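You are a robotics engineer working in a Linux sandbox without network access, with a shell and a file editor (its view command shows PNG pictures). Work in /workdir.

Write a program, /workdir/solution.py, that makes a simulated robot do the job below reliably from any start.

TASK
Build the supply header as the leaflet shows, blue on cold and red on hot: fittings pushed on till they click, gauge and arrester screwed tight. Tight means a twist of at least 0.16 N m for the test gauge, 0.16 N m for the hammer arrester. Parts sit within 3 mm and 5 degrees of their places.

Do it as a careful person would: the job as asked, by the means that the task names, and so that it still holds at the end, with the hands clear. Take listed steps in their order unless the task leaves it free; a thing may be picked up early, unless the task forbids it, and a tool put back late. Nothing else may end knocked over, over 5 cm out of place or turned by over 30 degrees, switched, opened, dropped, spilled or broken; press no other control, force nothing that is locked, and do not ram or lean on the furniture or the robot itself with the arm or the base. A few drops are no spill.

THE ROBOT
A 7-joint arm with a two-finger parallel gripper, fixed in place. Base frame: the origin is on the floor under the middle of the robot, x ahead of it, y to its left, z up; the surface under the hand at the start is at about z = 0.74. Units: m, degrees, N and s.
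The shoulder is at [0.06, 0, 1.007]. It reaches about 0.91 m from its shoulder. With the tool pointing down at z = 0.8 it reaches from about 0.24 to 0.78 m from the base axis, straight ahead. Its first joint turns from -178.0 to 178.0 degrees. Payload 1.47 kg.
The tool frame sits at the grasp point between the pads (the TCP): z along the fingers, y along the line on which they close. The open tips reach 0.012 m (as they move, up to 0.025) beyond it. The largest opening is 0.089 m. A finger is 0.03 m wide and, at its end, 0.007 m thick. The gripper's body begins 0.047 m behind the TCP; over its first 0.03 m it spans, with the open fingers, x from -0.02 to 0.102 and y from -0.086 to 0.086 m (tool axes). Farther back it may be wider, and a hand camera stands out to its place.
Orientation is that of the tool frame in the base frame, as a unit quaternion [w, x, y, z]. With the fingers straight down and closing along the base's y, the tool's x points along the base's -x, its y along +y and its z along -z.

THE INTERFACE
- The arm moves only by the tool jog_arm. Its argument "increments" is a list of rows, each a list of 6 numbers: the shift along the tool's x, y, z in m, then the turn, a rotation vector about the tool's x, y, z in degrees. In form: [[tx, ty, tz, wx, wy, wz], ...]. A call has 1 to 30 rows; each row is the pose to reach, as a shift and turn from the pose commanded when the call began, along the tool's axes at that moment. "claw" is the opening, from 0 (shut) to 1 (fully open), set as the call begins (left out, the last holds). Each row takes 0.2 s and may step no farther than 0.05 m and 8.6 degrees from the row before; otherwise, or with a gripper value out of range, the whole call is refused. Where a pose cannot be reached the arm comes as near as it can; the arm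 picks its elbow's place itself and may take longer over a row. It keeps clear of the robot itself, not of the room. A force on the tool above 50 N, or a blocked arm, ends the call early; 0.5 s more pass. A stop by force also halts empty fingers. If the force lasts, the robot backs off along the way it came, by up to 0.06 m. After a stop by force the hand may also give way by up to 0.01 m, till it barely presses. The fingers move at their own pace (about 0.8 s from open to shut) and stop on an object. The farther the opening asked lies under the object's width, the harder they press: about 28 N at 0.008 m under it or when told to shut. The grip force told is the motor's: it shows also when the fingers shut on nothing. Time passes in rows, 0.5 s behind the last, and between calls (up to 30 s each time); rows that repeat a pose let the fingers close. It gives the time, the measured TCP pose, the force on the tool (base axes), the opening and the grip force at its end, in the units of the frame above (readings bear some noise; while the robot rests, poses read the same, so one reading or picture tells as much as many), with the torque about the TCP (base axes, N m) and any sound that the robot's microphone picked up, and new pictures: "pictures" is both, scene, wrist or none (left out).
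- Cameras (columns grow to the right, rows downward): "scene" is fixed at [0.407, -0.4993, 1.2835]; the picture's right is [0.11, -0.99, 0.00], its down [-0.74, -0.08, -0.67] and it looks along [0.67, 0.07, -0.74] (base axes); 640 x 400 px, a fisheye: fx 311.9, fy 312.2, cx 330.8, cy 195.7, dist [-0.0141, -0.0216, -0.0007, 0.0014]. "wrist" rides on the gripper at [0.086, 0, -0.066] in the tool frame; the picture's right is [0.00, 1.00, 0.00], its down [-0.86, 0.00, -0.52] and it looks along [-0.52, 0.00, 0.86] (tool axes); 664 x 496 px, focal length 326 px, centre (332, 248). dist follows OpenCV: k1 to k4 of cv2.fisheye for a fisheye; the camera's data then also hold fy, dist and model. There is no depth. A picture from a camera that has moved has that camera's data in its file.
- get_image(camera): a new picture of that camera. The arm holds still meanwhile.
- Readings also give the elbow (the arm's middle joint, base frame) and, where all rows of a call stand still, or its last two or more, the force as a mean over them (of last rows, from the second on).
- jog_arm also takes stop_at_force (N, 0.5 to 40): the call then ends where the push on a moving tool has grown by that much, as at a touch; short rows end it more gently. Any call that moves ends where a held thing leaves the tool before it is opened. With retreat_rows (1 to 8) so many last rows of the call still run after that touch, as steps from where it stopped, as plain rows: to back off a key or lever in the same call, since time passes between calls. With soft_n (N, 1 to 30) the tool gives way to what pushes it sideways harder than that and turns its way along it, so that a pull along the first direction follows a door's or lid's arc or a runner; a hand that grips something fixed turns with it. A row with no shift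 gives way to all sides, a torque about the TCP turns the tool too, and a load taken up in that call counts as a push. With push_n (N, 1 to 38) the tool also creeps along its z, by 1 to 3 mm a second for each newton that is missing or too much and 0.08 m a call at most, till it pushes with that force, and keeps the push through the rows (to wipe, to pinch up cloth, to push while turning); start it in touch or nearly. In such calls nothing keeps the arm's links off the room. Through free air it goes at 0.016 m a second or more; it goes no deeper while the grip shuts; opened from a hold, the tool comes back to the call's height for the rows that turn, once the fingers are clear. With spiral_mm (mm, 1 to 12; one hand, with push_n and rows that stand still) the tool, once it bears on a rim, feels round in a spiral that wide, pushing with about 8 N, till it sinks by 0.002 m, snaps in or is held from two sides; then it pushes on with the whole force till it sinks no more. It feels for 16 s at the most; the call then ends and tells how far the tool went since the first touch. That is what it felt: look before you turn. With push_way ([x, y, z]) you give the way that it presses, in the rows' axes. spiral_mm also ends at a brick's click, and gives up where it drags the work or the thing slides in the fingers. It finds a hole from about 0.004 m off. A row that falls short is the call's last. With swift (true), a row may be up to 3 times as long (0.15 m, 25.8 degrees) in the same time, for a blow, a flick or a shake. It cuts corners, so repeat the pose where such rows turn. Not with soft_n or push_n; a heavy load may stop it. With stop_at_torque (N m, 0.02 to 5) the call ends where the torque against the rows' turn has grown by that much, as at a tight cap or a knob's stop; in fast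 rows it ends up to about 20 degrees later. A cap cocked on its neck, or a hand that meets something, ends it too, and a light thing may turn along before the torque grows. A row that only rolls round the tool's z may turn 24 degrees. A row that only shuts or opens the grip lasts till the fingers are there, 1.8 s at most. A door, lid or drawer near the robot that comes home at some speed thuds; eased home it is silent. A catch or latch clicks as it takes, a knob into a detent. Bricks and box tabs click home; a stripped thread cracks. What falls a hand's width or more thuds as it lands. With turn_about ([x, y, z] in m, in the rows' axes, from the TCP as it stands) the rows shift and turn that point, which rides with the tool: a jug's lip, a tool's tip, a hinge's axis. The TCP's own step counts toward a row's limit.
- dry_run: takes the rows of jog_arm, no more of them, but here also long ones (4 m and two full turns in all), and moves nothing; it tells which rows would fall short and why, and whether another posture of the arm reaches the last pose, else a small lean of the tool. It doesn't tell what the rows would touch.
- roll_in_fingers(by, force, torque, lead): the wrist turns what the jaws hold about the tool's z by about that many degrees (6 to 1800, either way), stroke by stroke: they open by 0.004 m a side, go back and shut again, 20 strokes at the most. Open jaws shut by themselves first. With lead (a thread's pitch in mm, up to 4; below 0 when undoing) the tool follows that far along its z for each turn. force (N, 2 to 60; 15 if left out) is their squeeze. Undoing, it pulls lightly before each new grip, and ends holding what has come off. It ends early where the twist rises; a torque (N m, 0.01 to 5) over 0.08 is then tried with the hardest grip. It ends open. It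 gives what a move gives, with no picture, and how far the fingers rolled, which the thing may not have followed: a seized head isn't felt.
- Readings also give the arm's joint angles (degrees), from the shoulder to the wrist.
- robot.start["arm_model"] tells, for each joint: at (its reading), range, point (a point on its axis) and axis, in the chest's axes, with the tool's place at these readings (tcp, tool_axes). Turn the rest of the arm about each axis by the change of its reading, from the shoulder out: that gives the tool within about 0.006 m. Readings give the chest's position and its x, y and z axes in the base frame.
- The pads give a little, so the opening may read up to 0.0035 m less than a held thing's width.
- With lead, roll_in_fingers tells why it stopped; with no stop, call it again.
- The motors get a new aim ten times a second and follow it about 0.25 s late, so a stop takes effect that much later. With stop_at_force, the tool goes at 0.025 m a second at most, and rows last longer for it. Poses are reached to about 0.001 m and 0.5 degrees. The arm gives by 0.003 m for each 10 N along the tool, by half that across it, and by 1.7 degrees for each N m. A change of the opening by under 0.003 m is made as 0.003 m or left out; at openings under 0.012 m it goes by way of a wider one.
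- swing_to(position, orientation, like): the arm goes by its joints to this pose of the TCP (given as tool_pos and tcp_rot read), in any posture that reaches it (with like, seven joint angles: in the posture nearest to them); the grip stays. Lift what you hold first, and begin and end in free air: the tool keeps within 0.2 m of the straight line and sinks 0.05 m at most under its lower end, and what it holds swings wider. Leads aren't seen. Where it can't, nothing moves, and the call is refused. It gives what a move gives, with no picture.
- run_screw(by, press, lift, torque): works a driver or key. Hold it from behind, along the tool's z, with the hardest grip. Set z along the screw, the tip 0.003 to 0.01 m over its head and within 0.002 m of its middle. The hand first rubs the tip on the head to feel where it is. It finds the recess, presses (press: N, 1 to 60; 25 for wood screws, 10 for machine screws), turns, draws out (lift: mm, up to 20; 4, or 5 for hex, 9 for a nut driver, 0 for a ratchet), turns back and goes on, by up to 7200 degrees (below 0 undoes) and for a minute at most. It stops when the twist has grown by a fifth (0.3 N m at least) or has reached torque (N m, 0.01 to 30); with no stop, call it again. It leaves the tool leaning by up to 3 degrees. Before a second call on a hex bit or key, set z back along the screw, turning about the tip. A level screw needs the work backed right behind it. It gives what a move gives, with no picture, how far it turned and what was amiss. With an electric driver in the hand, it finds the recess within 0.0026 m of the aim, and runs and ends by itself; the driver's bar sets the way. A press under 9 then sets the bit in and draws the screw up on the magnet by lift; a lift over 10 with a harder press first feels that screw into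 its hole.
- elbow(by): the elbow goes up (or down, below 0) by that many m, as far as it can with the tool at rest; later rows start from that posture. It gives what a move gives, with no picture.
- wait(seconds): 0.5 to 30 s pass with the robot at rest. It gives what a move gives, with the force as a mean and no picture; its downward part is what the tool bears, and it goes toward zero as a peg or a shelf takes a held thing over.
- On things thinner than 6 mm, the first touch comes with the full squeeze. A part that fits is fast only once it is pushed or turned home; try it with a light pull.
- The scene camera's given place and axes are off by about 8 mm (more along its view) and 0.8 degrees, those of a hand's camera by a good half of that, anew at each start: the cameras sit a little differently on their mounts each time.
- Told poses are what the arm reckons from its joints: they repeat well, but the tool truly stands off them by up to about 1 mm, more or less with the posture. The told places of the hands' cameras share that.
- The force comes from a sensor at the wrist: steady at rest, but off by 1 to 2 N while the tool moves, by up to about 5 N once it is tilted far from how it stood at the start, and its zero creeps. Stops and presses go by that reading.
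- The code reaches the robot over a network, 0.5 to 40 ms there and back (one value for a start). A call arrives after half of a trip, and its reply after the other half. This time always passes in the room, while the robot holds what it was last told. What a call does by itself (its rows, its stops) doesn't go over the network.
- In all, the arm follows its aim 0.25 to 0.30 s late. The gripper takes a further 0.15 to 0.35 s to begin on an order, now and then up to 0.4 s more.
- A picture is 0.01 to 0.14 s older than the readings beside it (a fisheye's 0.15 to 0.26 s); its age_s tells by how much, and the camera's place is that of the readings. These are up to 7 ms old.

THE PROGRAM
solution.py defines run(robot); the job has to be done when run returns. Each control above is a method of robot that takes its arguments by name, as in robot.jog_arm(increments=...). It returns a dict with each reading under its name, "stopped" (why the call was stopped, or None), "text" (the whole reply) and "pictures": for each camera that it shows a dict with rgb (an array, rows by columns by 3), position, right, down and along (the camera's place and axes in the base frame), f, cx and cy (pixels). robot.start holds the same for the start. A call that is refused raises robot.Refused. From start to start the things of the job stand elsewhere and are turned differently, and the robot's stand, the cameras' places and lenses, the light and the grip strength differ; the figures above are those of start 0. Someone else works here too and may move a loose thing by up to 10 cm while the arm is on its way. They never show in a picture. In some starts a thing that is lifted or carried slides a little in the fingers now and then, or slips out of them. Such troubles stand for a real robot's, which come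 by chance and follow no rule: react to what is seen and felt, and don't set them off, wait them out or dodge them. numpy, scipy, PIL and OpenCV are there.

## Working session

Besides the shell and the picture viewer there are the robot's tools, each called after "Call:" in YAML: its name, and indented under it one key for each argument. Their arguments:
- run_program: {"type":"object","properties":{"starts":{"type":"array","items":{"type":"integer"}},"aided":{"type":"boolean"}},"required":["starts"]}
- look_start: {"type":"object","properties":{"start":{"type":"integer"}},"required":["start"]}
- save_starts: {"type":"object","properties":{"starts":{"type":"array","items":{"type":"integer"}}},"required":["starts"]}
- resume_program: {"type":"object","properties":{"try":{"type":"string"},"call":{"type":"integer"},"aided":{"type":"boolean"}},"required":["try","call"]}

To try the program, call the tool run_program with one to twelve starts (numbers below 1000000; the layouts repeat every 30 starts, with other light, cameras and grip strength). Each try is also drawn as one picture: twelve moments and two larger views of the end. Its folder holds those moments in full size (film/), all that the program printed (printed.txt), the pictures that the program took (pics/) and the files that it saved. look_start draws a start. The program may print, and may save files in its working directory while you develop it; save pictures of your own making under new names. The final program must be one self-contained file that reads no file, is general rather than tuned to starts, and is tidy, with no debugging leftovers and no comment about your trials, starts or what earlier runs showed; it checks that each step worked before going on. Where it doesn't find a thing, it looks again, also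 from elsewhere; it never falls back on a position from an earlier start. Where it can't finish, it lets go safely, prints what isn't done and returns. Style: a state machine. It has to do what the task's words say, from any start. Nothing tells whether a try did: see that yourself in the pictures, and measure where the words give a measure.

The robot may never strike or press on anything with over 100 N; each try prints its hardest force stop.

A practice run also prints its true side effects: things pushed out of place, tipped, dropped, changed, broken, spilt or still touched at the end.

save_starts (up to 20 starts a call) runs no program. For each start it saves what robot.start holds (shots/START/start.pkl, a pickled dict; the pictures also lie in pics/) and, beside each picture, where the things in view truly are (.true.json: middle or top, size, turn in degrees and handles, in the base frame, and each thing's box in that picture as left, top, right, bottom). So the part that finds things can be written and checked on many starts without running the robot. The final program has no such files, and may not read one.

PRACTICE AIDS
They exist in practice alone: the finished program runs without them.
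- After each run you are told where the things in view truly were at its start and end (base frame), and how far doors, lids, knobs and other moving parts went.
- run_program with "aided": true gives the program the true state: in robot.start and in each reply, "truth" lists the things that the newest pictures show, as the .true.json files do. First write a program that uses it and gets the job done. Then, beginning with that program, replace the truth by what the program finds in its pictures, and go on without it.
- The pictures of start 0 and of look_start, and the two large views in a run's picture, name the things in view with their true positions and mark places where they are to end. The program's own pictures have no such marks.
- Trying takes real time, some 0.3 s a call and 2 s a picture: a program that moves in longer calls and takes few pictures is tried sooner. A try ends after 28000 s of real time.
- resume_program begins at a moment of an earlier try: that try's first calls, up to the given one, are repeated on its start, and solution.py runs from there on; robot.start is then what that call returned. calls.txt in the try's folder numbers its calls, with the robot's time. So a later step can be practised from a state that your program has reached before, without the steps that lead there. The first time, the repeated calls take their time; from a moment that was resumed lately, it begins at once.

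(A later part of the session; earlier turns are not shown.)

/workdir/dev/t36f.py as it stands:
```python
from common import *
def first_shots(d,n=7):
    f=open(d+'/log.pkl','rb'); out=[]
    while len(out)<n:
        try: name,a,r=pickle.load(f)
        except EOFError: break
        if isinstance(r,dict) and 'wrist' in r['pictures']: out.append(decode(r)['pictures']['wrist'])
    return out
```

```bash
cd /workdir; cat src/70_job.py
```

```text
# ---------------------------------------------------------------- the job

TWIST = 0.25         # N m, a safe step over the 0.16 that count as tight
HOVER = 0.028        # how high a part waits over the rim or table that it is to meet
MOST_EFFORTS = 24    # moves and setbacks for any one seat


def outward_view(azimuth, out=0.56, height=1.08, tilt=31):
    return shift(SHOULDER * [1, 1, 0]) @ turn(Z, azimuth) @ shift(out, 0, height) @ turn(Y, -tilt) @ DOWNWARD


def view_of(place, spin, distance):
    """A pose of the tool from which the camera looks down on a place on the table."""
    tilt = 12 + 120 * max(norm((place - SHOULDER)[:2]) - 0.62, 0)
    return (shift(*place[:2], TABLE_Z) @ turn(Z, heading(place - SHOULDER)) @ turn(Y, -tilt) @ turn(Z, spin)
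            @ DOWNWARD @ shift(0.456 * distance - 0.056, 0, -distance))


class Job:
    """The states of the work. Each state is a method that gives the next one."""

    def __init__(self, robot):
        self.arm, self.scene = Arm(robot), Scene()
        self.troubles = (Setback, robot.Refused, ValueError, IndexError, cv2.error)
        self.surveyed = False
        self.move = None             # the move under way
        self.grip = None             # the tool's pose in the frame of the part that it holds
        self.proud = 0.0             # how far the part on the present seat is over its seated height
        self.tight = False           # whether it has been screwed tight
        self.last_place = None       # where the part of the last move was last known to be
        self.favourite = None        # the part to go on with
        self.to_park = []            # places of parts to be taken out of the header's way
        self.not_found = 0
        self.efforts = 0

    @property
    def seat(self):
        return SEATS[len(self.scene.mounted)]

    @property
    def held(self):
        return Part(self.move.part.kind, self.arm.tool @ inverse(self.grip))

    @property
    def seated(self):
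        return Part(self.move.part.kind, self.move.target)

    def picture(self, snapshot=None):
        return Picture(*(snapshot or self.arm.snapshot()), self.scene.mount, self.scene.solid())

    def go(self, tool, *obstacles):
        load = np.zeros((0, 3)) if self.grip is None else carry(inverse(self.grip), self.held.kind.skin[0])
        self.arm.travel(tool, union(self.scene.solid(), *obstacles), load)

    def snapshots(self, tools, *obstacles):
        """Takes a picture from each of these poses to which the arm has a way."""
        taken = []
        for tool in tools:
            if has_room(tool, self.arm.opening, self.scene.solid()):
                with suppress(NoWay):
                    self.go(tool, *obstacles)
                    taken.append(self.arm.snapshot())
        return taken

    @property
    def aside(self):
        """An angle by which views are varied, so that no look after a setback is quite like the last."""
        return 9 * np.sin(2 * self.efforts)

    def row(self, *stance):
        """Views along the table."""
        azimuth = heading(place_of(self.scene.board) - SHOULDER) + self.aside
        return [outward_view(azimuth + side, *stance) for side in (-54, -27, 0, 27, 54)]

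    def ring(self, place, distances=(0.255, 0.31)):
        """Views of a place from four sides, each from the first distance at which there is room."""
        solid = self.scene.solid()
        sides = [[view_of(place, spin + self.aside, far) for far in distances] for spin in (125, 45, -45, -125)]
        return [max(views, key=lambda tool: has_room(tool, self.arm.opening, solid)) for views in sides]

    def take(self, tool, grip):
        """Slides the open fingers round a part, from behind, and closes them on it."""
        arm = self.arm
        arm.glide(tool @ shift(0, 0, -STAND_OFF))
        arm.glide(tool, 0.004, stop_at_force=7)
        arm.settle(tool)
        arm.set_opening(0)
        trace("grip", arm.opening, grip.width, lean(arm.tool), arm.force)
        if not grip.width - 0.0055 < arm.opening < max(grip.width, grip.opening - SLACK) + 0.005:
            raise Setback(f"the jaws didn't close squarely on the {self.move.part.kind.name}")
        self.grip = grip.pose

    def let_go(self):
        self.last_place, self.grip = self.held.middle, None
        self.arm.set_opening(max(self.move.grip.width, self.arm.opening * self.arm.holds) + SLACK)
        self.arm.glide(self.arm.tool @ shift(0, 0, -STAND_OFF))

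    # -- getting to know the table

    def find_board(self):
        self.scene = Scene()
        self.arm.swing(perch(np.zeros(7)))
        for azimuth in (0, 30, -30, 60, -60):
            self.go(outward_view(azimuth + self.aside))
            if self.scene.find_board(self.picture()):
                return self.survey
        raise Setback("the header's board is not in sight")

    def survey(self):
        scene = self.scene
        row, ring = self.snapshots(self.row()), self.snapshots(self.ring(place_of(scene.board)))
        if len(row + ring) < 6 or not scene.calibrate([self.picture(taken) for taken in row[1:-1] + ring]):
            raise Setback("the board doesn't show clearly")
        pictures = [self.picture(taken) for taken in row + ring]
        if not scene.find_props(pictures):
            raise Setback("the leaflet or a rack doesn't show clearly")
        scene.find_parts(pictures)
        self.surveyed, self.last_place = True, place_of(scene.board)
        print(f"found {len(scene.loose)} parts")
        return self.take_stock

    def look_afresh(self):
        """Gives up all that is believed of the loose parts, as some of it may be wrong."""
        taken = self.snapshots(self.row() + self.ring(place_of(self.scene.board)))
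        if taken:
            self.scene.find_parts([self.picture(snapshot) for snapshot in taken])
        return self.look_around

    def look_around(self):
        """Looks where a part was last, then from ever more places till none is missing."""
        scene = self.scene
        board = place_of(scene.board)
        for views in (self.ring(self.last_place), self.row(), self.ring(board), self.row(0.36, 1.1, 12)):
            pictures = [self.picture(taken) for taken in self.snapshots(views)]
            scene.forget(pictures)
            search = Search(pictures, scene.solid())
            for kind in scene.missing() * 3 if pictures else ():
                glimpse = kind in scene.missing() and search.stray({kind: 1}, scene.on_worktop, scene.floor)
                if glimpse:
                    search.discount(glimpse.solid.painted(ANY))
                    self.inspect(glimpse)
            trace("around", [kind.name for kind in scene.missing()])
            if not scene.missing():
                break
        self.not_found = len(scene.missing())
        return self.take_stock

    def inspect(self, glimpse):
        """Makes sure from near by what has been glimpsed, and how it lies."""
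        taken = self.snapshots(self.ring(glimpse.middle, (0.17, 0.2, 0.255, 0.31)), glimpse.solid)
        part = taken and self.scene.find_stray([self.picture(snapshot) for snapshot in taken], glimpse.middle)
        trace("inspect", glimpse.kind.name, glimpse.middle, glimpse.tilt, len(taken), part and (part.kind.name, part.middle.round(4), round(part.tilt)))
        if part:
            self.scene.loose.append(part)
            self.favourite = part

    def take_stock(self):
        self.to_park = [part.middle for part in self.scene.loose if gets_walled_in(self.scene, part)]
        return self.choose

    # -- taking a part

    def choose(self):
        scene = self.scene
        self.efforts += 1
        if len(scene.mounted) == len(SEATS) or self.efforts > MOST_EFFORTS:
            return self.finish
        if len(scene.missing()) > self.not_found:
            return self.look_around
        while self.to_park:
            part = scene.nearest(self.to_park.pop(), within=0.03)
            self.move = part and plan_move(scene, part, self.seat if part.kind is self.seat.kind else None)
            if self.move:
                return self.approach
        place = place_of(self.seat.pose(scene.board))
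        parts = [part for part in scene.loose if part.kind is self.seat.kind]
        for part in sorted(parts, key=lambda part: (part is not self.favourite, part.lies, norm(part.middle - place))):
            self.move = plan_move(scene, part, self.seat)
            if self.move:
                return self.approach
        for part in parts:
            for other in sorted(scene.loose, key=lambda other: norm(other.middle - part.middle))[1:]:
                self.move = norm(other.middle - part.middle) < 0.1 and plan_move(scene, other, None)
                if self.move:
                    return self.approach
        print(f"no {self.seat.kind.name} is within reach")
        self.efforts += MOST_EFFORTS // 4
        return self.look_afresh

    def approach(self):
        """Looks at the part from just behind the grip, and goes on only if it is still as planned."""
        arm, scene, move, part = self.arm, self.scene, self.move, self.move.part
        planned, self.last_place = Part(part.kind, part.pose), part.middle
        if arm.opening > move.grip.opening:
            arm.set_opening(move.grip.opening)
        self.go(looking_pose(move, scene.solid()))
        arm.set_opening(move.grip.opening)
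        scene.confirm(self.picture(), part)
        if part not in scene.loose or len(scene.missing()) > self.not_found:
            print(f"the {part.kind.name} or a part near it has been moved")
            return self.look_around
        self.favourite = part
        change = part.change_from(planned)
        tool = change @ move.grip.tool
        trace("see", planned.kind.name, step_of(inverse(move.grip.tool) @ tool), "mount" if move.mounts else "shift", move.grip.opening - move.grip.width)
        if (norm(part.middle - planned.middle) > 0.02
                or angle_between(part.pose[:3, 2], (change @ planned.pose)[:3, 2]) > 20
                or np.isinf(rate_tools(tool[None], move.grip.width, move.grip.opening, scene.solid(part), MM)[0])):
            print(f"the {part.kind.name} is not as it was")
            return self.take_stock
        move.part, move.grip.tool = part, tool
        return self.pick

    def pick(self):
        arm, scene, move = self.arm, self.scene, self.move
        scene.misses.append(move.grip.tool)
        scene.loose.remove(move.part)
        self.take(move.grip.tool, move.grip)
        arm.rise(0.025, 0.008)
        scene.misses.pop()
        return self.carry

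    def carry(self):
        """Brings the part over its target, sees how it sits in the fingers, and lines it up."""
        scene, move, kind = self.scene, self.move, self.move.part.kind
        over = shift(0, 0, HOVER + (self.seat.depth if move.mounts else 0)) @ move.target
        self.go(over @ self.grip)
        self.grip = fit_in_hand(self.picture(), kind, self.grip, scene.solid())
        if self.arm.opening < move.grip.width - 0.008:
            raise Setback(f"the {kind.name} has turned in the fingers or left them")
        slid = step_of(inverse(move.grip.pose) @ self.grip)
        if move.mounts and (norm(slid[3:5]) > (4 if kind.lead else 10) or abs(slid[0]) > (3 if kind.lead else 8) * MM):
            raise Setback(f"the {kind.name} sits askew in the fingers")
        tool, width = over @ self.grip, move.grip.width
        if norm(slid[3:]) < 10 or np.isfinite(rate_tools(tool[None], width, width, scene.solid())[0]):
            self.arm.settle(tool)
        return self.insert if move.mounts else self.set_down

    def gap(self):
        """How far the held part still is over its target."""
        return self.held.pose[2, 3] - self.move.target[2, 3]

    def set_down(self):
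        move = self.move
        if not self.arm.lower(HOVER - 0.008, 0.003, 5):
            self.arm.lower(0.02, 0.001)
        off = self.held.middle - self.seated.middle
        trace("down", off, self.arm.force)
        self.let_go()
        if move.in_doubt or abs(off[2]) > 0.01:
            return self.look_around
        self.favourite = Part(move.part.kind, shift(off * [1, 1, 0]) @ move.target)
        self.scene.loose.append(self.favourite)
        return self.choose

    # -- mounting it

    def insert(self):
        """Lowers the part on to its seat, feeling for the way in if it meets the rim."""
        arm, kind, depth = self.arm, self.move.part.kind, self.seat.depth
        rest = depth - 0.002 if kind.lead else 0.004
        if not arm.lower(HOVER - 0.006, 0.003, 5):
            arm.lower(depth + 0.009, 0.001)
        trace("touch", self.gap(), arm.force)
        if self.gap() > rest:
            arm.push_down(7, 8, soft_n=2)
            trace("ease", self.gap(), arm.force)
        if self.gap() > max(rest, depth - 0.004):
            arm.push_down(10, 3, spiral_mm=4)
            trace("spiral", self.gap(), arm.force)
        if self.gap() > rest and not kind.lead:
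            arm.push_down(14, 10, soft_n=2)
            trace("ease", self.gap(), arm.force)
        if not -0.008 < self.gap() < rest + 0.003 and arm.clicks < 1:
            arm.rise(depth + 0.01 - self.gap(), 0.004)
            raise Setback(f"the {kind.name} didn't go on")
        if kind.lead:
            self.tight = "torque asked" in arm.roll(1800, kind.lead, torque=TWIST)
        self.let_go()
        return self.align if kind.lever else self.feel_top

    def feel_top(self):
        """Sets the shut fingertips on the part on the seat, and so finds how high it stands."""
        arm, part = self.arm, self.seated
        tool = fingertip_pose(part.middle + part.kind.length / 2 * Z, self.scene.solid() + part.solid, arm.tool)
        if tool is None:
            raise Setback(f"there is no room over the {part.kind.name}")
        arm.set_opening(0)
        self.go(shift(0, 0, 0.026) @ tool, part.solid)
        if not arm.lower(0.019, 0.002, 5):
            arm.lower(0.014, 0.001)
        self.proud = arm.tool[2, 3] - tool[2, 3]
        trace("top", self.proud, lean(tool), arm.force)
        if self.proud < -0.005:
            self.move = None
            raise Setback(f"the {part.kind.name} has fallen off")
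        if not part.kind.lead and self.proud < 0.012:
            return self.press
        arm.rise(STAND_OFF)
        return self.tick_off if self.tight and self.proud < 0.003 else self.take_off

    def press(self):
        """Presses on the part ever harder till it clicks."""
        arm = self.arm
        for force, rows, pace in ((18, 6, 0), (28, 6, 0), (38, 6, 0), (38, 14, 0.001)):
            if arm.clicks < 1:
                arm.push_down(force, rows, pace, soft_n=2)
                trace("push", arm.force, arm.clicks)
        arm.rise(STAND_OFF, 0.01)
        if arm.clicks < 1:
            return self.take_off
        return self.align if self.seat.kind.lever else self.tick_off

    def take_again(self, pose):
        """Grips the part on the seat, which has this pose."""
        tool = pose @ self.move.grip.pose
        self.go(tool @ shift(0, 0, -STAND_OFF), self.seated.kind.shape.at(pose))
        self.arm.set_opening(self.move.grip.width + SLACK)
        self.take(tool, self.move.grip)

    def align(self):
        """Looks down on a valve on its stub, and turns it till its lever points the right way."""
        arm, scene, valve = self.arm, self.scene, self.seated
        for _ in range(3):
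            view = pose_over(valve, scene.solid() + valve.solid)
            if view is None:
                break
            self.go(view, valve.solid)
            arm.set_opening(0.06)
            pose, match = fit_on_table([self.picture()], valve.kind.shape, valve.pose, scene.solid(), (14, 8, 4, 2))
            error = heading((inverse(valve.pose) @ pose)[:3, 0])
            trace("yaw", error, match, step_of(inverse(valve.pose) @ pose))
            if match < 0.35 or abs(error) < (3 if arm.clicks > 0 else 1.5):
                break
            self.take_again(valve.pose @ turn(Z, error))
            arm.glide(valve.pose @ turn(Z, -error) @ inverse(valve.pose) @ arm.tool)
            trace("turned", arm.force)
            self.let_go()
        return self.tick_off if arm.clicks > 0 else self.feel_top

    def take_off(self):
        """Takes a part off its seat for another try, unless a light pull shows that it is fast after all."""
        arm, kind = self.arm, self.move.part.kind
        print(f"the {kind.name} may not be fast")
        self.take_again(shift(0, 0, self.proud) @ self.move.target)
        if kind.lead:
            self.tight = False
            arm.roll(-1800, kind.lead)
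            arm.set_opening(0)
        else:
            weight = arm.force[2]
            arm.rise(0.0025, 0.0005)
            trace("pull", arm.force, weight)
            if self.proud < 0.003 and weight - arm.force[2] > 5:
                self.let_go()
                return self.tick_off
        arm.rise(self.seat.depth + 0.01, 0.003)
        return self.put_aside

    def tick_off(self):
        self.scene.mounted.append(self.seated)
        print(f"{len(self.scene.mounted)}: the {self.seated.kind.name} is on")
        self.move, self.tight, self.efforts, self.arm.clicks = None, False, 0, 0
        return self.choose

    # -- what goes wrong, and the end

    def recover(self):
        """Gets the hand clear after a setback, and sees whether it still holds the part."""
        arm = self.arm
        arm.rest(2)
        if not self.surveyed:
            return self.find_board
        if self.grip is not None and arm.holds:
            arm.rise(0.015, 0.005)
            return self.put_aside
        if self.grip is not None:
            self.last_place, self.grip = self.held.middle, None
        if arm.holds:
            arm.set_opening(arm.opening + SLACK)
        if arm.tool[2, 3] < TABLE_Z + 0.22:
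            arm.glide(arm.tool @ shift(0, 0, -STAND_OFF), 0.01, may_stop=True)
        if self.move and self.move.mounts and norm((self.last_place - self.seated.middle)[:2]) < 0.015:
            return self.feel_top
        return self.look_around

    def put_aside(self):
        """Makes for a free spot, so that the part can be put down and gripped afresh."""
        part, grips = self.move.part, self.move.grip.only(None)
        grips.pose, grips.width = self.grip[None], np.array([self.arm.opening])
        spots = np.roll(list(free_spots(self.scene, self.held)), self.efforts, axis=0)
        move = next(filter(None, (shifting_move(part, grips, spot, self.scene.solid()) for spot in spots)), None)
        if move is None:
            raise Setback(f"there is no room to put the {part.kind.name} down")
        self.move, move.in_doubt = move, True
        return self.carry

    def finish(self):
        """Puts down what the hand still holds, takes the hand away and tells what is left undone."""
        with suppress(*self.troubles):
            if self.grip is not None:
                self.arm.lower(0.15, 0.005)
                self.let_go()
        with suppress(*self.troubles):
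            self.go(outward_view(heading(place_of(self.arm.tool) - SHOULDER), 0.4))
        left = [seat.kind.name for seat in SEATS[len(self.scene.mounted):]]
        print("not mounted: " + ", ".join(left) if left else "the header is built")


def run(robot):
    job = Job(robot)
    state = job.find_board
    while state:
        try:
            state = state()
        except job.troubles as trouble:
            print(trouble)
            job.efforts += 1
            state = job.recover if job.efforts < MOST_EFFORTS + 4 else job.finish
```

```bash
cd /workdir; cat src/60_arm.py; sed -n 1,133p src/50_kinematics.py
```

```text
# ---------------------------------------------------------------- moving

class Setback(Exception):
    """A step didn't go as planned."""


class NoWay(Setback):
    """A move wasn't begun, as no free way was found for it."""


class Arm:
    """The robot's controls in terms of poses in the base frame."""

    def __init__(self, robot):
        self.robot = robot
        self.clicks = 0              # fittings heard to snap on, less those heard to pop off
        self.squeezes = False
        self.note(robot.start)

    def note(self, reply):
        self.opening = reply["opening"]
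        self.clicks += str(reply.get("heard")).count("snap") - str(reply.get("heard")).count("pop")
        self.joints, self.force = np.array(reply["joint angles"]), np.array(reply["wrist_force"])
        self.tool = shift(reply["tool_pos"])
        self.tool[:3, :3] = Rotation.from_quat(np.roll(reply["tcp_rot"], -1)).as_matrix()
        return reply

    @property
    def holds(self):
        return self.squeezes and self.opening > 0.008

    def command(self, control, may_stop=False, **arguments):
        held = self.holds and "claw" not in arguments
        reply = self.note(control(**arguments))
        if held and not self.holds:
            raise Setback("the part has left the fingers")
        if not may_stop and (reply["stopped"] or "leant on" in reply["text"]):
            raise Setback(reply["stopped"] or "the arm has touched something")
        return reply

    def jog(self, rows, **options):
        return self.command(self.robot.jog_arm, increments=np.asarray(rows, float).tolist(), **options)

    def rest(self, seconds):
        self.note(self.robot.wait(seconds=seconds))

    def set_opening(self, opening):
        self.squeezes = opening == 0
        self.jog(np.zeros((1, 6)), claw=float(np.clip(opening / FULL_OPENING, 0, 1)))

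    def glide(self, tool, pace=0.025, **options):
        """Goes straight to a pose that is near."""
        step = step_of(inverse(self.tool) @ tool)
        count = int(np.clip(np.ceil(max(norm(step[:3]) / pace, norm(step[3:]) / 6)), 1, 30))
        return self.jog(np.linspace(np.zeros(6), step, count + 1)[1:], **options)

    def settle(self, tool):
        """Goes straight to a pose and takes up what is left of the way."""
        for tries in range(3):
            left = step_of(inverse(self.tool) @ tool)
            if max(norm(left[:3]) / MM, norm(left[3:])) < (0.3 if tries < 2 else 3):
                return
            self.glide(tool)
        raise Setback("the arm doesn't get to where it should be")

    def rise(self, height, pace=0.025):
        self.glide(shift(0, 0, height) @ self.tool, pace)

    def lower(self, depth, pace, force=3):
        """Goes straight down by this much at the most. Tells whether it met something."""
        return bool(self.glide(shift(0, 0, -depth) @ self.tool, pace, stop_at_force=force, may_stop=True)["stopped"])

    def push_down(self, force, rows, pace=0.0, **options):
        """Presses straight down with this force; with a pace, a few newtons harder."""
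        down = -self.tool[2, :3]
        self.jog(np.outer(np.arange(1, rows + 1), np.r_[pace * down, 0, 0, 0]),
                 push_n=force, push_way=down.tolist(), may_stop=True, **options)

    def roll(self, degrees, lead, **options):
        """Turns a screwed part till something stops it. Gives the reason."""
        self.squeezes = False
        for _ in range(4):
            reply = self.note(self.robot.roll_in_fingers(by=degrees, lead=np.sign(degrees) * lead, **options))
            trace("roll", reply["fingers rolled"], reply["stopped"])
            if reply["stopped"]:
                return reply["stopped"]
        return ""

    def follow(self, tools):
        while len(tools):
            rows = np.array([step_of(step) for step in inverse(self.tool) @ tools[:30]])
            count = np.argmax(np.r_[norm(rows[:, 3:]), 180] > 140)
            self.jog(rows[:count])
            tools = tools[count:]

    def swing(self, joints):
        """Goes by the joints to a posture high over the table."""
        tool = forward(joints[None])[0][0]
        quaternion = np.roll(Rotation.from_matrix(tool[:3, :3]).as_quat(), 1)
        self.command(self.robot.swing_to, position=place_of(tool).tolist(), orientation=quaternion.tolist(),
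                     like=joints.tolist())

    def snapshot(self):
        return self.robot.get_image(camera="wrist")["pictures"]["wrist"], self.tool, self.opening

    def posture(self):
        """The posture that the plans assume for the present pose; the arm's own may have drifted from it."""
        planned = solve(self.tool[None])[0]
        return planned if abs(planned[6] - self.joints[6]) < 180 else self.joints

    def pass_to(self, goal, solid, points):
        """Goes to a posture by a way that keeps the arm and these points of the tool clear of the solid."""
        ways = (route(solid, self.posture(), goal, points, caution) for caution in (1, 0.4))
        way = next((way for way in ways if way is not None), None)
        if way is None:
            raise NoWay("there is no free way")
        for start, end in zip(way, way[1:]):
            if (start != end).any():
                self.follow(forward(swept(start, end, 0.035, 6)[1:])[0])

    def travel(self, tool, solid, load):
        """Brings the tool with the points of its load to a pose. Long turns of the wrist make the elbow
        drift aside, which a swing high over the table spares or mends."""
        goal, points = solve(tool[None])[0], np.concatenate([finger_points(self.opening), load])
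        if np.isnan(goal[0]):
            raise NoWay("the place is out of reach")
        posture = self.posture()
        drift = max(abs(posture - self.joints).max(), abs(self.joints[2]) - 20)
        if drift > 70 or not len(load) and (drift > 30 or abs(goal[6] - posture[6]) > 130):
            with suppress(NoWay, self.robot.Refused):
                self.pass_to(perch(posture), solid, points)
                self.swing(perch(goal))
        self.pass_to(goal, solid, points)
        self.settle(tool)


# ---------------------------------------------------------------- the arm's reach and bulk

SHOULDER = np.array([0.06, 0, 1.007])
LINKS = MM * np.array([[0, 0, 0], [0, 0, 293], [52.5, 0, 0], [-77.5, 0, 342.5], [0, 0, 0], [-76, 0, 97], [0, 0, 150]])
LOWEST = np.array([-135, -80, -60, 30, -110, -60, -160])
HIGHEST = np.array([135, 110, 60, 160, 110, 150, 160])
DOWNWARD = turn(X, 180)

# The hand and its camera, with the room that they pass through in backing off from a grip.
HAND = union(box((-22, 22), (-52, 52), (-80, -47), DARK), box((-40, 40), (-56, 56), (-150, -80), DARK),
             box((-66, -40), (-24, 24), (-220, -80), DARK), box((62, 106), (-25, 25), (-170, -47), DARK),
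             box((40, 100), (-15, 15), (-230, -100), DARK), rod(-290, -150, 46, DARK))
HAND_POINTS = np.concatenate([HAND.skin(0.025)[0], *[
    carry(frame, size * grid(*[np.linspace(-1, 1, 2 + int(half / 0.007)) for half in size[:2]], [1]))
    for frame, size in zip(HAND.frame[:4], HAND.size)]])
FINGER_POINTS = MM * np.concatenate([grid((-15, -7.5, 0, 7.5, 15), (0, 7), (0, -8)),
                                     grid((-15, -5, 5, 15), (0, 10), (-16, -26, -36)),
                                     grid((-15, -5, 5, 15), (2, 18), (-44,)),
                                     grid((-16, -5, 5, 16), (16, 28, 41), (-52,)),
                                     grid((-16, 0, 16), (41,), (-64, -76, -90, -110, -130))])


def finger_points(opening):
    one = FINGER_POINTS + [0, opening / 2, tip_reach(opening)]
    return np.concatenate([one, one * [1, -1, 1]])


def forward(joints):
    """For rows of joint angles in degrees: the tool's poses, and each joint's place and axis."""
    axes, place = np.tile(np.eye(3), (len(joints), 1, 1)), np.tile(SHOULDER, (len(joints), 1))
    places, pivots = [], []
    for i, (link, angle) in enumerate(zip(LINKS, np.radians(joints).T[..., None])):
        a, b, pivot = (2, 0, 1) if i % 2 else (0, 1, 2)
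        places.append(place)
        pivots.append(axes[..., pivot].copy())
        axes[..., a], axes[..., b] = (np.cos(angle) * axes[..., a] + np.sin(angle) * axes[..., b],
                                      np.cos(angle) * axes[..., b] - np.sin(angle) * axes[..., a])
        place = place + axes @ link
    tools = shift(place)
    tools[:, :3, :3] = axes * [-1, -1, 1]
    return tools, np.stack(places, 1), np.stack(pivots, 1)


def solve(tools, near=None):
    """Joint angles for these poses, near a given posture or else with the elbow up and the forearm
    little rolled; NaN if there are none."""
    if near is None:
        joints = np.tile([0.0, 25, 0, 90, 0, 55, 0], (len(tools), 1))
        joints[:, 0] = heading(place_of(tools) - 0.2 * tools[:, :3, 2] - SHOULDER)
        left = np.swapaxes(forward(joints)[0], 1, 2)[:, :3, :3] @ tools[:, :3, :3]
        joints[:, 6] = np.degrees(np.arctan2(left[:, 1, 0] - left[:, 0, 1], left[:, 0, 0] + left[:, 1, 1]))
    else:
        joints = np.tile(near, (len(tools), 1))
    first = joints.copy()
    for pull in [1e-3] * 9 + [0] * 6:
        at, places, pivots = forward(joints)
        twist = np.cross(at[:, :3, :3], tools[:, :3, :3], axis=1).sum(2) / 2
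        miss = np.c_[place_of(tools) - place_of(at), 0.2 * twist]
        slopes = np.concatenate([np.cross(pivots, place_of(at)[:, None] - places), 0.2 * pivots], 2)
        easing = pull * np.array([0, 0, 1, 0, 0.3, 0, 0])
        step = np.linalg.solve(slopes @ np.swapaxes(slopes, 1, 2) + np.diag(easing + 2e-5),
                               slopes @ miss[..., None] - (easing * np.radians(joints - first))[..., None])[..., 0]
        joints = joints + np.degrees(step / np.maximum(1, abs(step).max(1, keepdims=True) / 0.4))
        joints[:, 3] = np.maximum(joints[:, 3], LOWEST[3])
    joints[:, 6] = wrapped(joints[:, 6])
    beyond = (joints < LOWEST) | (joints > HIGHEST) if near is None else abs(joints - near) > 70
    joints[(norm(miss) > 0.5 * MM) | beyond.any(1)] = np.nan
    return joints


def strain(joints):
    """How awkward a posture is: the arm nearly stretched, or the wrist twisted far."""
    return (np.maximum(55 - joints[:, 3], 0) / 25 + abs(joints[:, 4]) / 200
            + abs(joints[:, 6]) / 1500 + np.maximum(abs(joints[:, 6]) - 125, 0) / 100)


def arm_gap(solid, joints, limit):
    """The room between the solid and the hand's body, the forearm, and its bend beside the wrist."""
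    tools, places, pivots = forward(joints)
    forearm = places[:, 4:5] + np.linspace(0, 1, 7)[:, None] * (places[:, 3:4] - places[:, 4:5])
    bend = places[:, 4:5] - 0.06 * pivots[:, 5:6] - np.linspace(0, 0.1, 4)[:, None] * pivots[:, 4:5]
    return np.min([solid.distance(points, limit + radius).min(1) - radius
                   for points, radius in ((carry(tools, HAND_POINTS), 0), (forearm, 0.06), (bend, 0.042))], 0)


def swept(start, end, shift_step, turn_step):
    """Postures on the straight way through joint space, no farther apart than these steps."""
    tools = forward(np.linspace(start, end, 25))[0]
    shifts = norm(np.diff(place_of(tools), axis=0)).max() * 24
    turns = np.degrees(Rotation.from_matrix((inverse(tools[:-1]) @ tools[1:])[:, :3, :3]).magnitude().max()) * 24
    return np.linspace(start, end, 2 + int(max(shifts / shift_step, turns / turn_step)))


def perch(joints):
    """A posture high over the table, with the base and the wrist turned as in the given one."""
    return np.array([joints[0], -10, 0, 105, 0, 80, joints[6]])


def raised(joints):
    """This posture, and others ever higher over it and nearer to the robot."""
    tool = forward(joints[None])[0][0]
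    inward = unit((SHOULDER - place_of(tool)) * [1, 1, 0])
    lifts = np.array([up * Z + back * up * inward for up in (0.04, 0.08, 0.13, 0.2) for back in (0, 0.7)])
    postures = np.vstack([joints, solve(shift(lifts) @ tool, joints), perch(joints)])
    return postures[np.isfinite(postures[:, 0])]


def route(solid, start, goal, points, caution):
    """Postures from start to goal between which the arm and these points of the tool stay clear of
    the solid, and high enough for a part that has been put in their way; None if there are none."""
    ends = place_of(forward(np.array([start, goal]))[0])

    def gaps(joints):
        placed = carry(forward(joints)[0], points)
        return np.c_[np.minimum(solid.distance(placed).min(1), arm_gap(solid, joints, 0.04)),
                     placed[..., 2].min(1) - TABLE_Z - 0.06]

    def clear(first, second):
        if (first.tobytes(), second.tobytes()) not in checked:
            joints = swept(first, second, 0.015, 7)
            away = norm(place_of(forward(joints)[0])[:, None] - ends)
            needed = (at_ends - 0.25 * abs(at_ends) - MM + 0.25 * caution * away[..., None]).min(1)
            checked[first.tobytes(), second.tobytes()] = (gaps(joints) >= np.minimum(needed, 0.028 * caution)).all()
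        return checked[first.tobytes(), second.tobytes()]

    at_ends, checked = gaps(np.array([start, goal])), {}
    ways = [np.array([start, out, back, goal]) for out in raised(start) for back in raised(goal)]
    for way in sorted(ways, key=lambda way: norm(np.diff(way, axis=0)).sum()):
        if clear(way[0], way[1]) and clear(way[2], way[3]) and clear(way[1], way[2]):
            return way
    return None
```

```bash
cd /workdir; cat dev/t35.py; echo ------; cat dev/t37.py; echo -----; cat dev/common.py; echo -----; cat runs/027_start102/printed.txt | tail -50; ls runs | tail -30
```

```text
from common import *
sc=load_scene(12); parts=true_layout(12)[1]; sc.loose=[p for p in parts if p.kind not in (TEST_GAUGE,HAMMER_ARRESTER)]
sc.mounted=[Part(HAMMER_ARRESTER,SEATS[0].pose(sc.board))]
for kind in KINDS:
  for at in ((0.33,0.55),(0.45,-0.05)):
    g=Part(kind,shift(*at,0)@kind.resting_poses()[-1][0]); sc.loose.append(g); out=[]
    for i in range(5):
        seat=[s for s in SEATS if s.kind is kind][0]
        m=plan_move(sc,g,seat)
        if not m: out.append('none'); break
        T2=m.target@m.grip.pose; new=Part(kind,m.target); out.append(f'{g.tilt:.0f}->{new.tilt:.0f} lean {lean(m.grip.tool):.0f},{lean(T2):.0f} w{m.grip.width*1000:.0f} {m.in_doubt}')
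        sc.loose.remove(g); g=new; sc.loose.append(g)
        if m.mounts: break
    sc.loose.remove(g); print(kind.name,at,out,flush=True)
------
from common import *
from t36f import first_shots
ims=[]
items=[(survey_dir(n),load_scene(n).mount) for n in range(30)]
for d in ['/workdir/runs/028_start102']+[f[:-8] for f in glob.glob('/workdir/runs/02[0-2]*/log.pkl')]:
    sts=states_of(d); items.append((d,sts[max(sts)].scene.mount))
body=eval(sys.argv[1]) if len(sys.argv)>1 else None
items.sort(key=lambda it:-it[1][1,3])
for i,(d,m) in enumerate(items):
    if i%4 and i<len(items)-6: continue
    sh=first_shots(d,4); lo=np.min([np.asarray(s['rgb']) for s in sh],0)[...,::-1].copy()
    if body is not None:
        cam=np.eye(4); p=sh[0]; cam[:3]=np.array([p['right'],p['down'],p['along'],p['position']]).T
        P=Picture(p,cam@inverse(CAMERA),0.089,m,TABLE); lab=P.render(body.at(P.tool),1)[0]
        lo[cv2.morphologyEx((lab+1).astype('u1'),cv2.MORPH_GRADIENT,np.ones((2,2)))>0]=(0,255,0)
    im=lo[-90:].copy(); cv2.putText(im,d[-11:]+str((step_of(m)*[1000,1000,1000,1,1,1]).round(1)),(100,15),0,0.45,(0,255,255)); ims.append(im)
tiles(ims,2,'/workdir/tmp/a.png')
-----
import sys,glob,pickle,json,time,types
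import numpy as np, cv2
np.set_printoptions(precision=4,suppress=True,linewidth=170)
sys.path.insert(0,'/workdir')
src=''.join(open(f).read() for f in sorted(glob.glob('/workdir/src/*.py')))
S=types.ModuleType('S'); sys.modules['S']=S; exec(compile(src,'solution.py','exec'),S.__dict__); S.trace=lambda *a:None
globals().update({k:v for k,v in S.__dict__.items() if not k.startswith('__')})
PAL=np.array([(110,110,110),(0,0,0),(255,255,255),(0,220,255),(40,120,255),(0,0,220),(255,60,0),(120,160,190),(255,0,255)],'u1')
def loadp(f): return pickle.load(open(f,'rb'))['pictures']['wrist']
def tiles(ims,cols,out,scale=1):
    ims=[cv2.resize(i,None,fx=scale,fy=scale,interpolation=cv2.INTER_AREA if scale<1 else cv2.INTER_CUBIC) for i in ims]
    h=max(i.shape[0] for i in ims); w=max(i.shape[1] for i in ims)
    ims=[cv2.copyMakeBorder(i,0,h-i.shape[0],0,w-i.shape[1],0) for i in ims]
    while len(ims)%cols: ims.append(ims[0]*0)
    cv2.imwrite(out,np.vstack([np.hstack(ims[i:i+cols]) for i in range(0,len(ims),cols)]))
def lying(c,yaw,L,r,lever=0):
    P=shift(c[0],c[1],TABLE_Z+r)@turn(Z,yaw)@turn(X,90)@shift(0,0,-L/2)
    return P@turn(Z,-11)@shift(-lever,0,0)@shift(0,0,0) if not lever else shift(-lever*np.cos(np.radians(yaw)),-lever*np.sin(np.radians(yaw)),0)@P@turn(Z,-11)
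def pic(p,mount=np.eye(4),around=None,opening=0.0887):
    cam=np.eye(4); cam[:3]=np.array([p['right'],p['down'],p['along'],p['position']]).T
    return Picture(p,cam@inverse(CAMERA),opening,mount,TABLE if around is None else around)
def overlay(P,solid,camera=None):
    im=np.ascontiguousarray(P.rgb[...,::-1].astype('u1')); old=P.camera
    if camera is not None: P.camera=camera
    P.fans={}; lab=P.render(solid,1)[0]; P.camera=old; P.fans={}
    im[cv2.morphologyEx((lab+1).astype('u1'),cv2.MORPH_GRADIENT,np.ones((2,2)))>0]=(0,255,0); return im
def classes(P): return PAL[P.chances.argmax(0)]
def readlog(d):
    out=[]; f=open(d+'/log.pkl','rb')
    while True:
        try: out.append(pickle.load(f))
        except EOFError: return out
def decode(reply):
    r=dict(reply); r['pictures']={k:{**v,'rgb':cv2.imdecode(v['rgb'],1)} for k,v in reply['pictures'].items()}; return r
def shots_of(d):
    L=readlog(d); out=[]; last=L[0][2]
    for name,args,r in L[1:]:
        if isinstance(r,dict):
            if 'tool_pos' in r: last=r
            if 'wrist' in r['pictures']:
                T=shift(last['tool_pos']); T[:3,:3]=Rotation.from_quat(np.roll(last['tcp_rot'],-1)).as_matrix()
                out.append((decode(r)['pictures']['wrist'],T,last['opening'],r.get('truth')))
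    return out
def survey_dir(n): return f'/workdir/runs/{12+n//10:03d}_start{n}'
NAMES={'brass end cap':END_CAP,'test gauge':TEST_GAUGE,'hammer arrester':HAMMER_ARRESTER,'blue shut-off valve':BLUE_VALVE,'red shut-off valve':RED_VALVE,'blue pipe tail':BLUE_TAIL,'red pipe tail':RED_TAIL}
def true_part(t):
    k=NAMES[t['name']]; c=t['centre']
    if t['tilt']>60: return Part(k,lying(c,t['yaw'],k.length,k.radius,k.lever/2))
    return Part(k,shift(c)@turn(Z,t['yaw']-90)@shift(-k.lever/2,0,-k.length/2))
def true_layout(n):
    things={}
    for name,args,r in readlog(survey_dir(n)):
        for t in r.get('truth') or []: things[(t['name'],tuple(t['centre']))]=t
    parts=[true_part(t) for t in things.values() if t['name'] in NAMES]
    tails=[np.mean([p.middle for p in parts if p.kind is k],0) for k in (BLUE_TAIL,RED_TAIL)]
    board=shift(np.mean(tails,0)*[1,1,0]+[0,0,TABLE_Z])@turn(Z,round(heading(tails[0]-tails[1]))-90)@shift(-0.09,0,0)
    return board,parts,[t for t in things.values() if t['name'] not in NAMES]
def load_scene(n):
    sc=Scene(); sc.mount,sc.board,pr=pickle.load(open(f'/workdir/tmp/scene{n}.pkl','rb')); sc.props=[Solid(**p) for p in pr]; sc.table=WORKTOP.at(sc.board); return sc
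def topview(solid,centre,size=0.3,px=300,label=''):
    """view from above, robot at the bottom"""
    t=np.linspace(size/2,-size/2,px); g=grid(t,t); eye=np.r_[centre[:2],30.]
    rays=unit(np.c_[g+centre[:2],np.full(len(g),TABLE_Z)]-eye); d,piece=solid.cast(eye,rays)
    im=np.ascontiguousarray(PAL[np.where(piece<0,0,solid.colour[piece])].reshape(px,px,3))
    r=unit((SHOULDER-centre)[:2]); cv2.arrowedLine(im,(px//2,px//2),(int(px/2-r[1]*px*0.3),int(px/2-r[0]*px*0.3)),(0,255,0),1)
    cv2.putText(im,label,(3,14),0,0.5,(0,255,0),1); return im
def tool_of(r):
    T=shift(r['tool_pos']); T[:3,:3]=Rotation.from_quat(np.roll(r['tcp_rot'],-1)).as_matrix(); return T
def pics_of(d):
    """call number -> (shot, tool, opening, truth)"""
    L=readlog(d); out={}; last=L[0][2]
    for i,(name,args,r) in enumerate(L):
        if isinstance(r,dict):
            if 'tool_pos' in r: last=r
            if 'wrist' in r['pictures'] and i: out[i]=(decode(r)['pictures']['wrist'],tool_of(last),last['opening'],r.get('truth'))
    return out
def state_at(d,call):
    """scene etc. as saved by the hook just before that call"""
    class U(pickle.Unpickler):
        def persistent_load(self,name): return [k for k in KINDS if k.name==name][0]
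        def find_class(self,mod,name): return getattr(S,name) if hasattr(S,name) and not mod.startswith('numpy') else super().find_class(mod,name)
    f=open(d+'/states.pkl','rb'); best=None
    while True:
        try: c,st=U(f).load()
        except EOFError: return best
        if c>call: return best
        best=types.SimpleNamespace(**st)
def bgr(shot): return np.ascontiguousarray(np.asarray(shot['rgb'])[...,::-1].astype('u1'))
def edgeview(p,solid,others,reach=3,zoom=3,pad=12,size=None):
    """crop round a solid: model outline points green, found edge points red (miss>1.2) or yellow"""
    eye=place_of(p.camera); px=p.project(solid.skin(0.004)[0]); lo=np.maximum(px.min(0)-pad,0).astype(int); hi=np.minimum(px.max(0)+pad,p.size).astype(int)
    if size: zoom=size/(hi-lo).max()
    im=cv2.resize(np.ascontiguousarray(p.rgb[lo[1]:hi[1],lo[0]:hi[0],::-1].astype('u1')),None,fx=zoom,fy=zoom,interpolation=cv2.INTER_CUBIC)
    pts,nor,pix,n=p.edges(p.camera,solid,others,reach); m=p.project(pts); miss=((m-pix)*nor).sum(1)
    f=lambda q:tuple(((q-lo+0.5)*zoom).astype(int).tolist())
    for a,b,e in zip(m,pix,miss): cv2.circle(im,f(a),1,(0,255,0),-1); cv2.circle(im,f(b),1,(0,0,255) if abs(e)>1.2 else (0,255,255),-1)
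    cv2.putText(im,f'{(abs(miss)<1.2).sum()}/{len(pts)}/{n}',(2,12),0,0.45,(255,255,255),1)
    return im
def states_of(d):
    class U(pickle.Unpickler):
        def persistent_load(self,name): return [k for k in KINDS if k.name==name][0]
        def find_class(self,mod,name): return getattr(S,name) if hasattr(S,name) and not mod.startswith('numpy') else super().find_class(mod,name)
    f=open(d+'/states.pkl','rb'); out={}
    while True:
        try: c,st=U(f).load()
        except EOFError: return out
        out[c]=types.SimpleNamespace(**st)
def snaps_of(d,L=None):
    """call -> (lazy shot, tool, opening, truth)"""
    L=L or readlog(d); out={}; last=L[0][2]
    for i,(name,args,r) in enumerate(L):
        if isinstance(r,dict):
            if 'tool_pos' in r: last=r
            if 'wrist' in r['pictures'] and i: out[i]=(lambda r=r:decode(r)['pictures']['wrist'],tool_of(last),last['opening'],r.get('truth'))
    return out
def picture_at(sn,sc): return Picture(sn[0](),sn[1],sn[2],sc.mount,sc.solid())
-----
found 21 parts
1: the hammer arrester is on
the part has left the fingers
the test gauge or a part near it has been moved
not mounted: test gauge, end cap, end cap, blue valve, blue valve, red valve, red valve, blue tail, blue tail, red tail, red tail, end cap, end cap, end cap, end cap
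021_start80
021_start81
021_start82
022_start30
022_start34
022_start37
022_start40
022_start54
022_start61
022_start69
022_start79
022_start83
022_start85
022_start87
022_start89
023_start34
024_start34
025_start34
026_start34
027_start100
027_start101
027_start102
027_start103
027_start104
027_start105
027_start106
027_start107
027_start108
027_start109
028_start102
```

```bash
cd /workdir/dev; export OMP_NUM_THREADS=1 OPENBLAS_NUM_THREADS=1; time python t37.py "box((-22,22),(-56,56),(-80,-45),ANY)" 2>&1 | tail -5
```

```text
real	0m3.495s
user	0m3.384s
sys	0m0.110s
```

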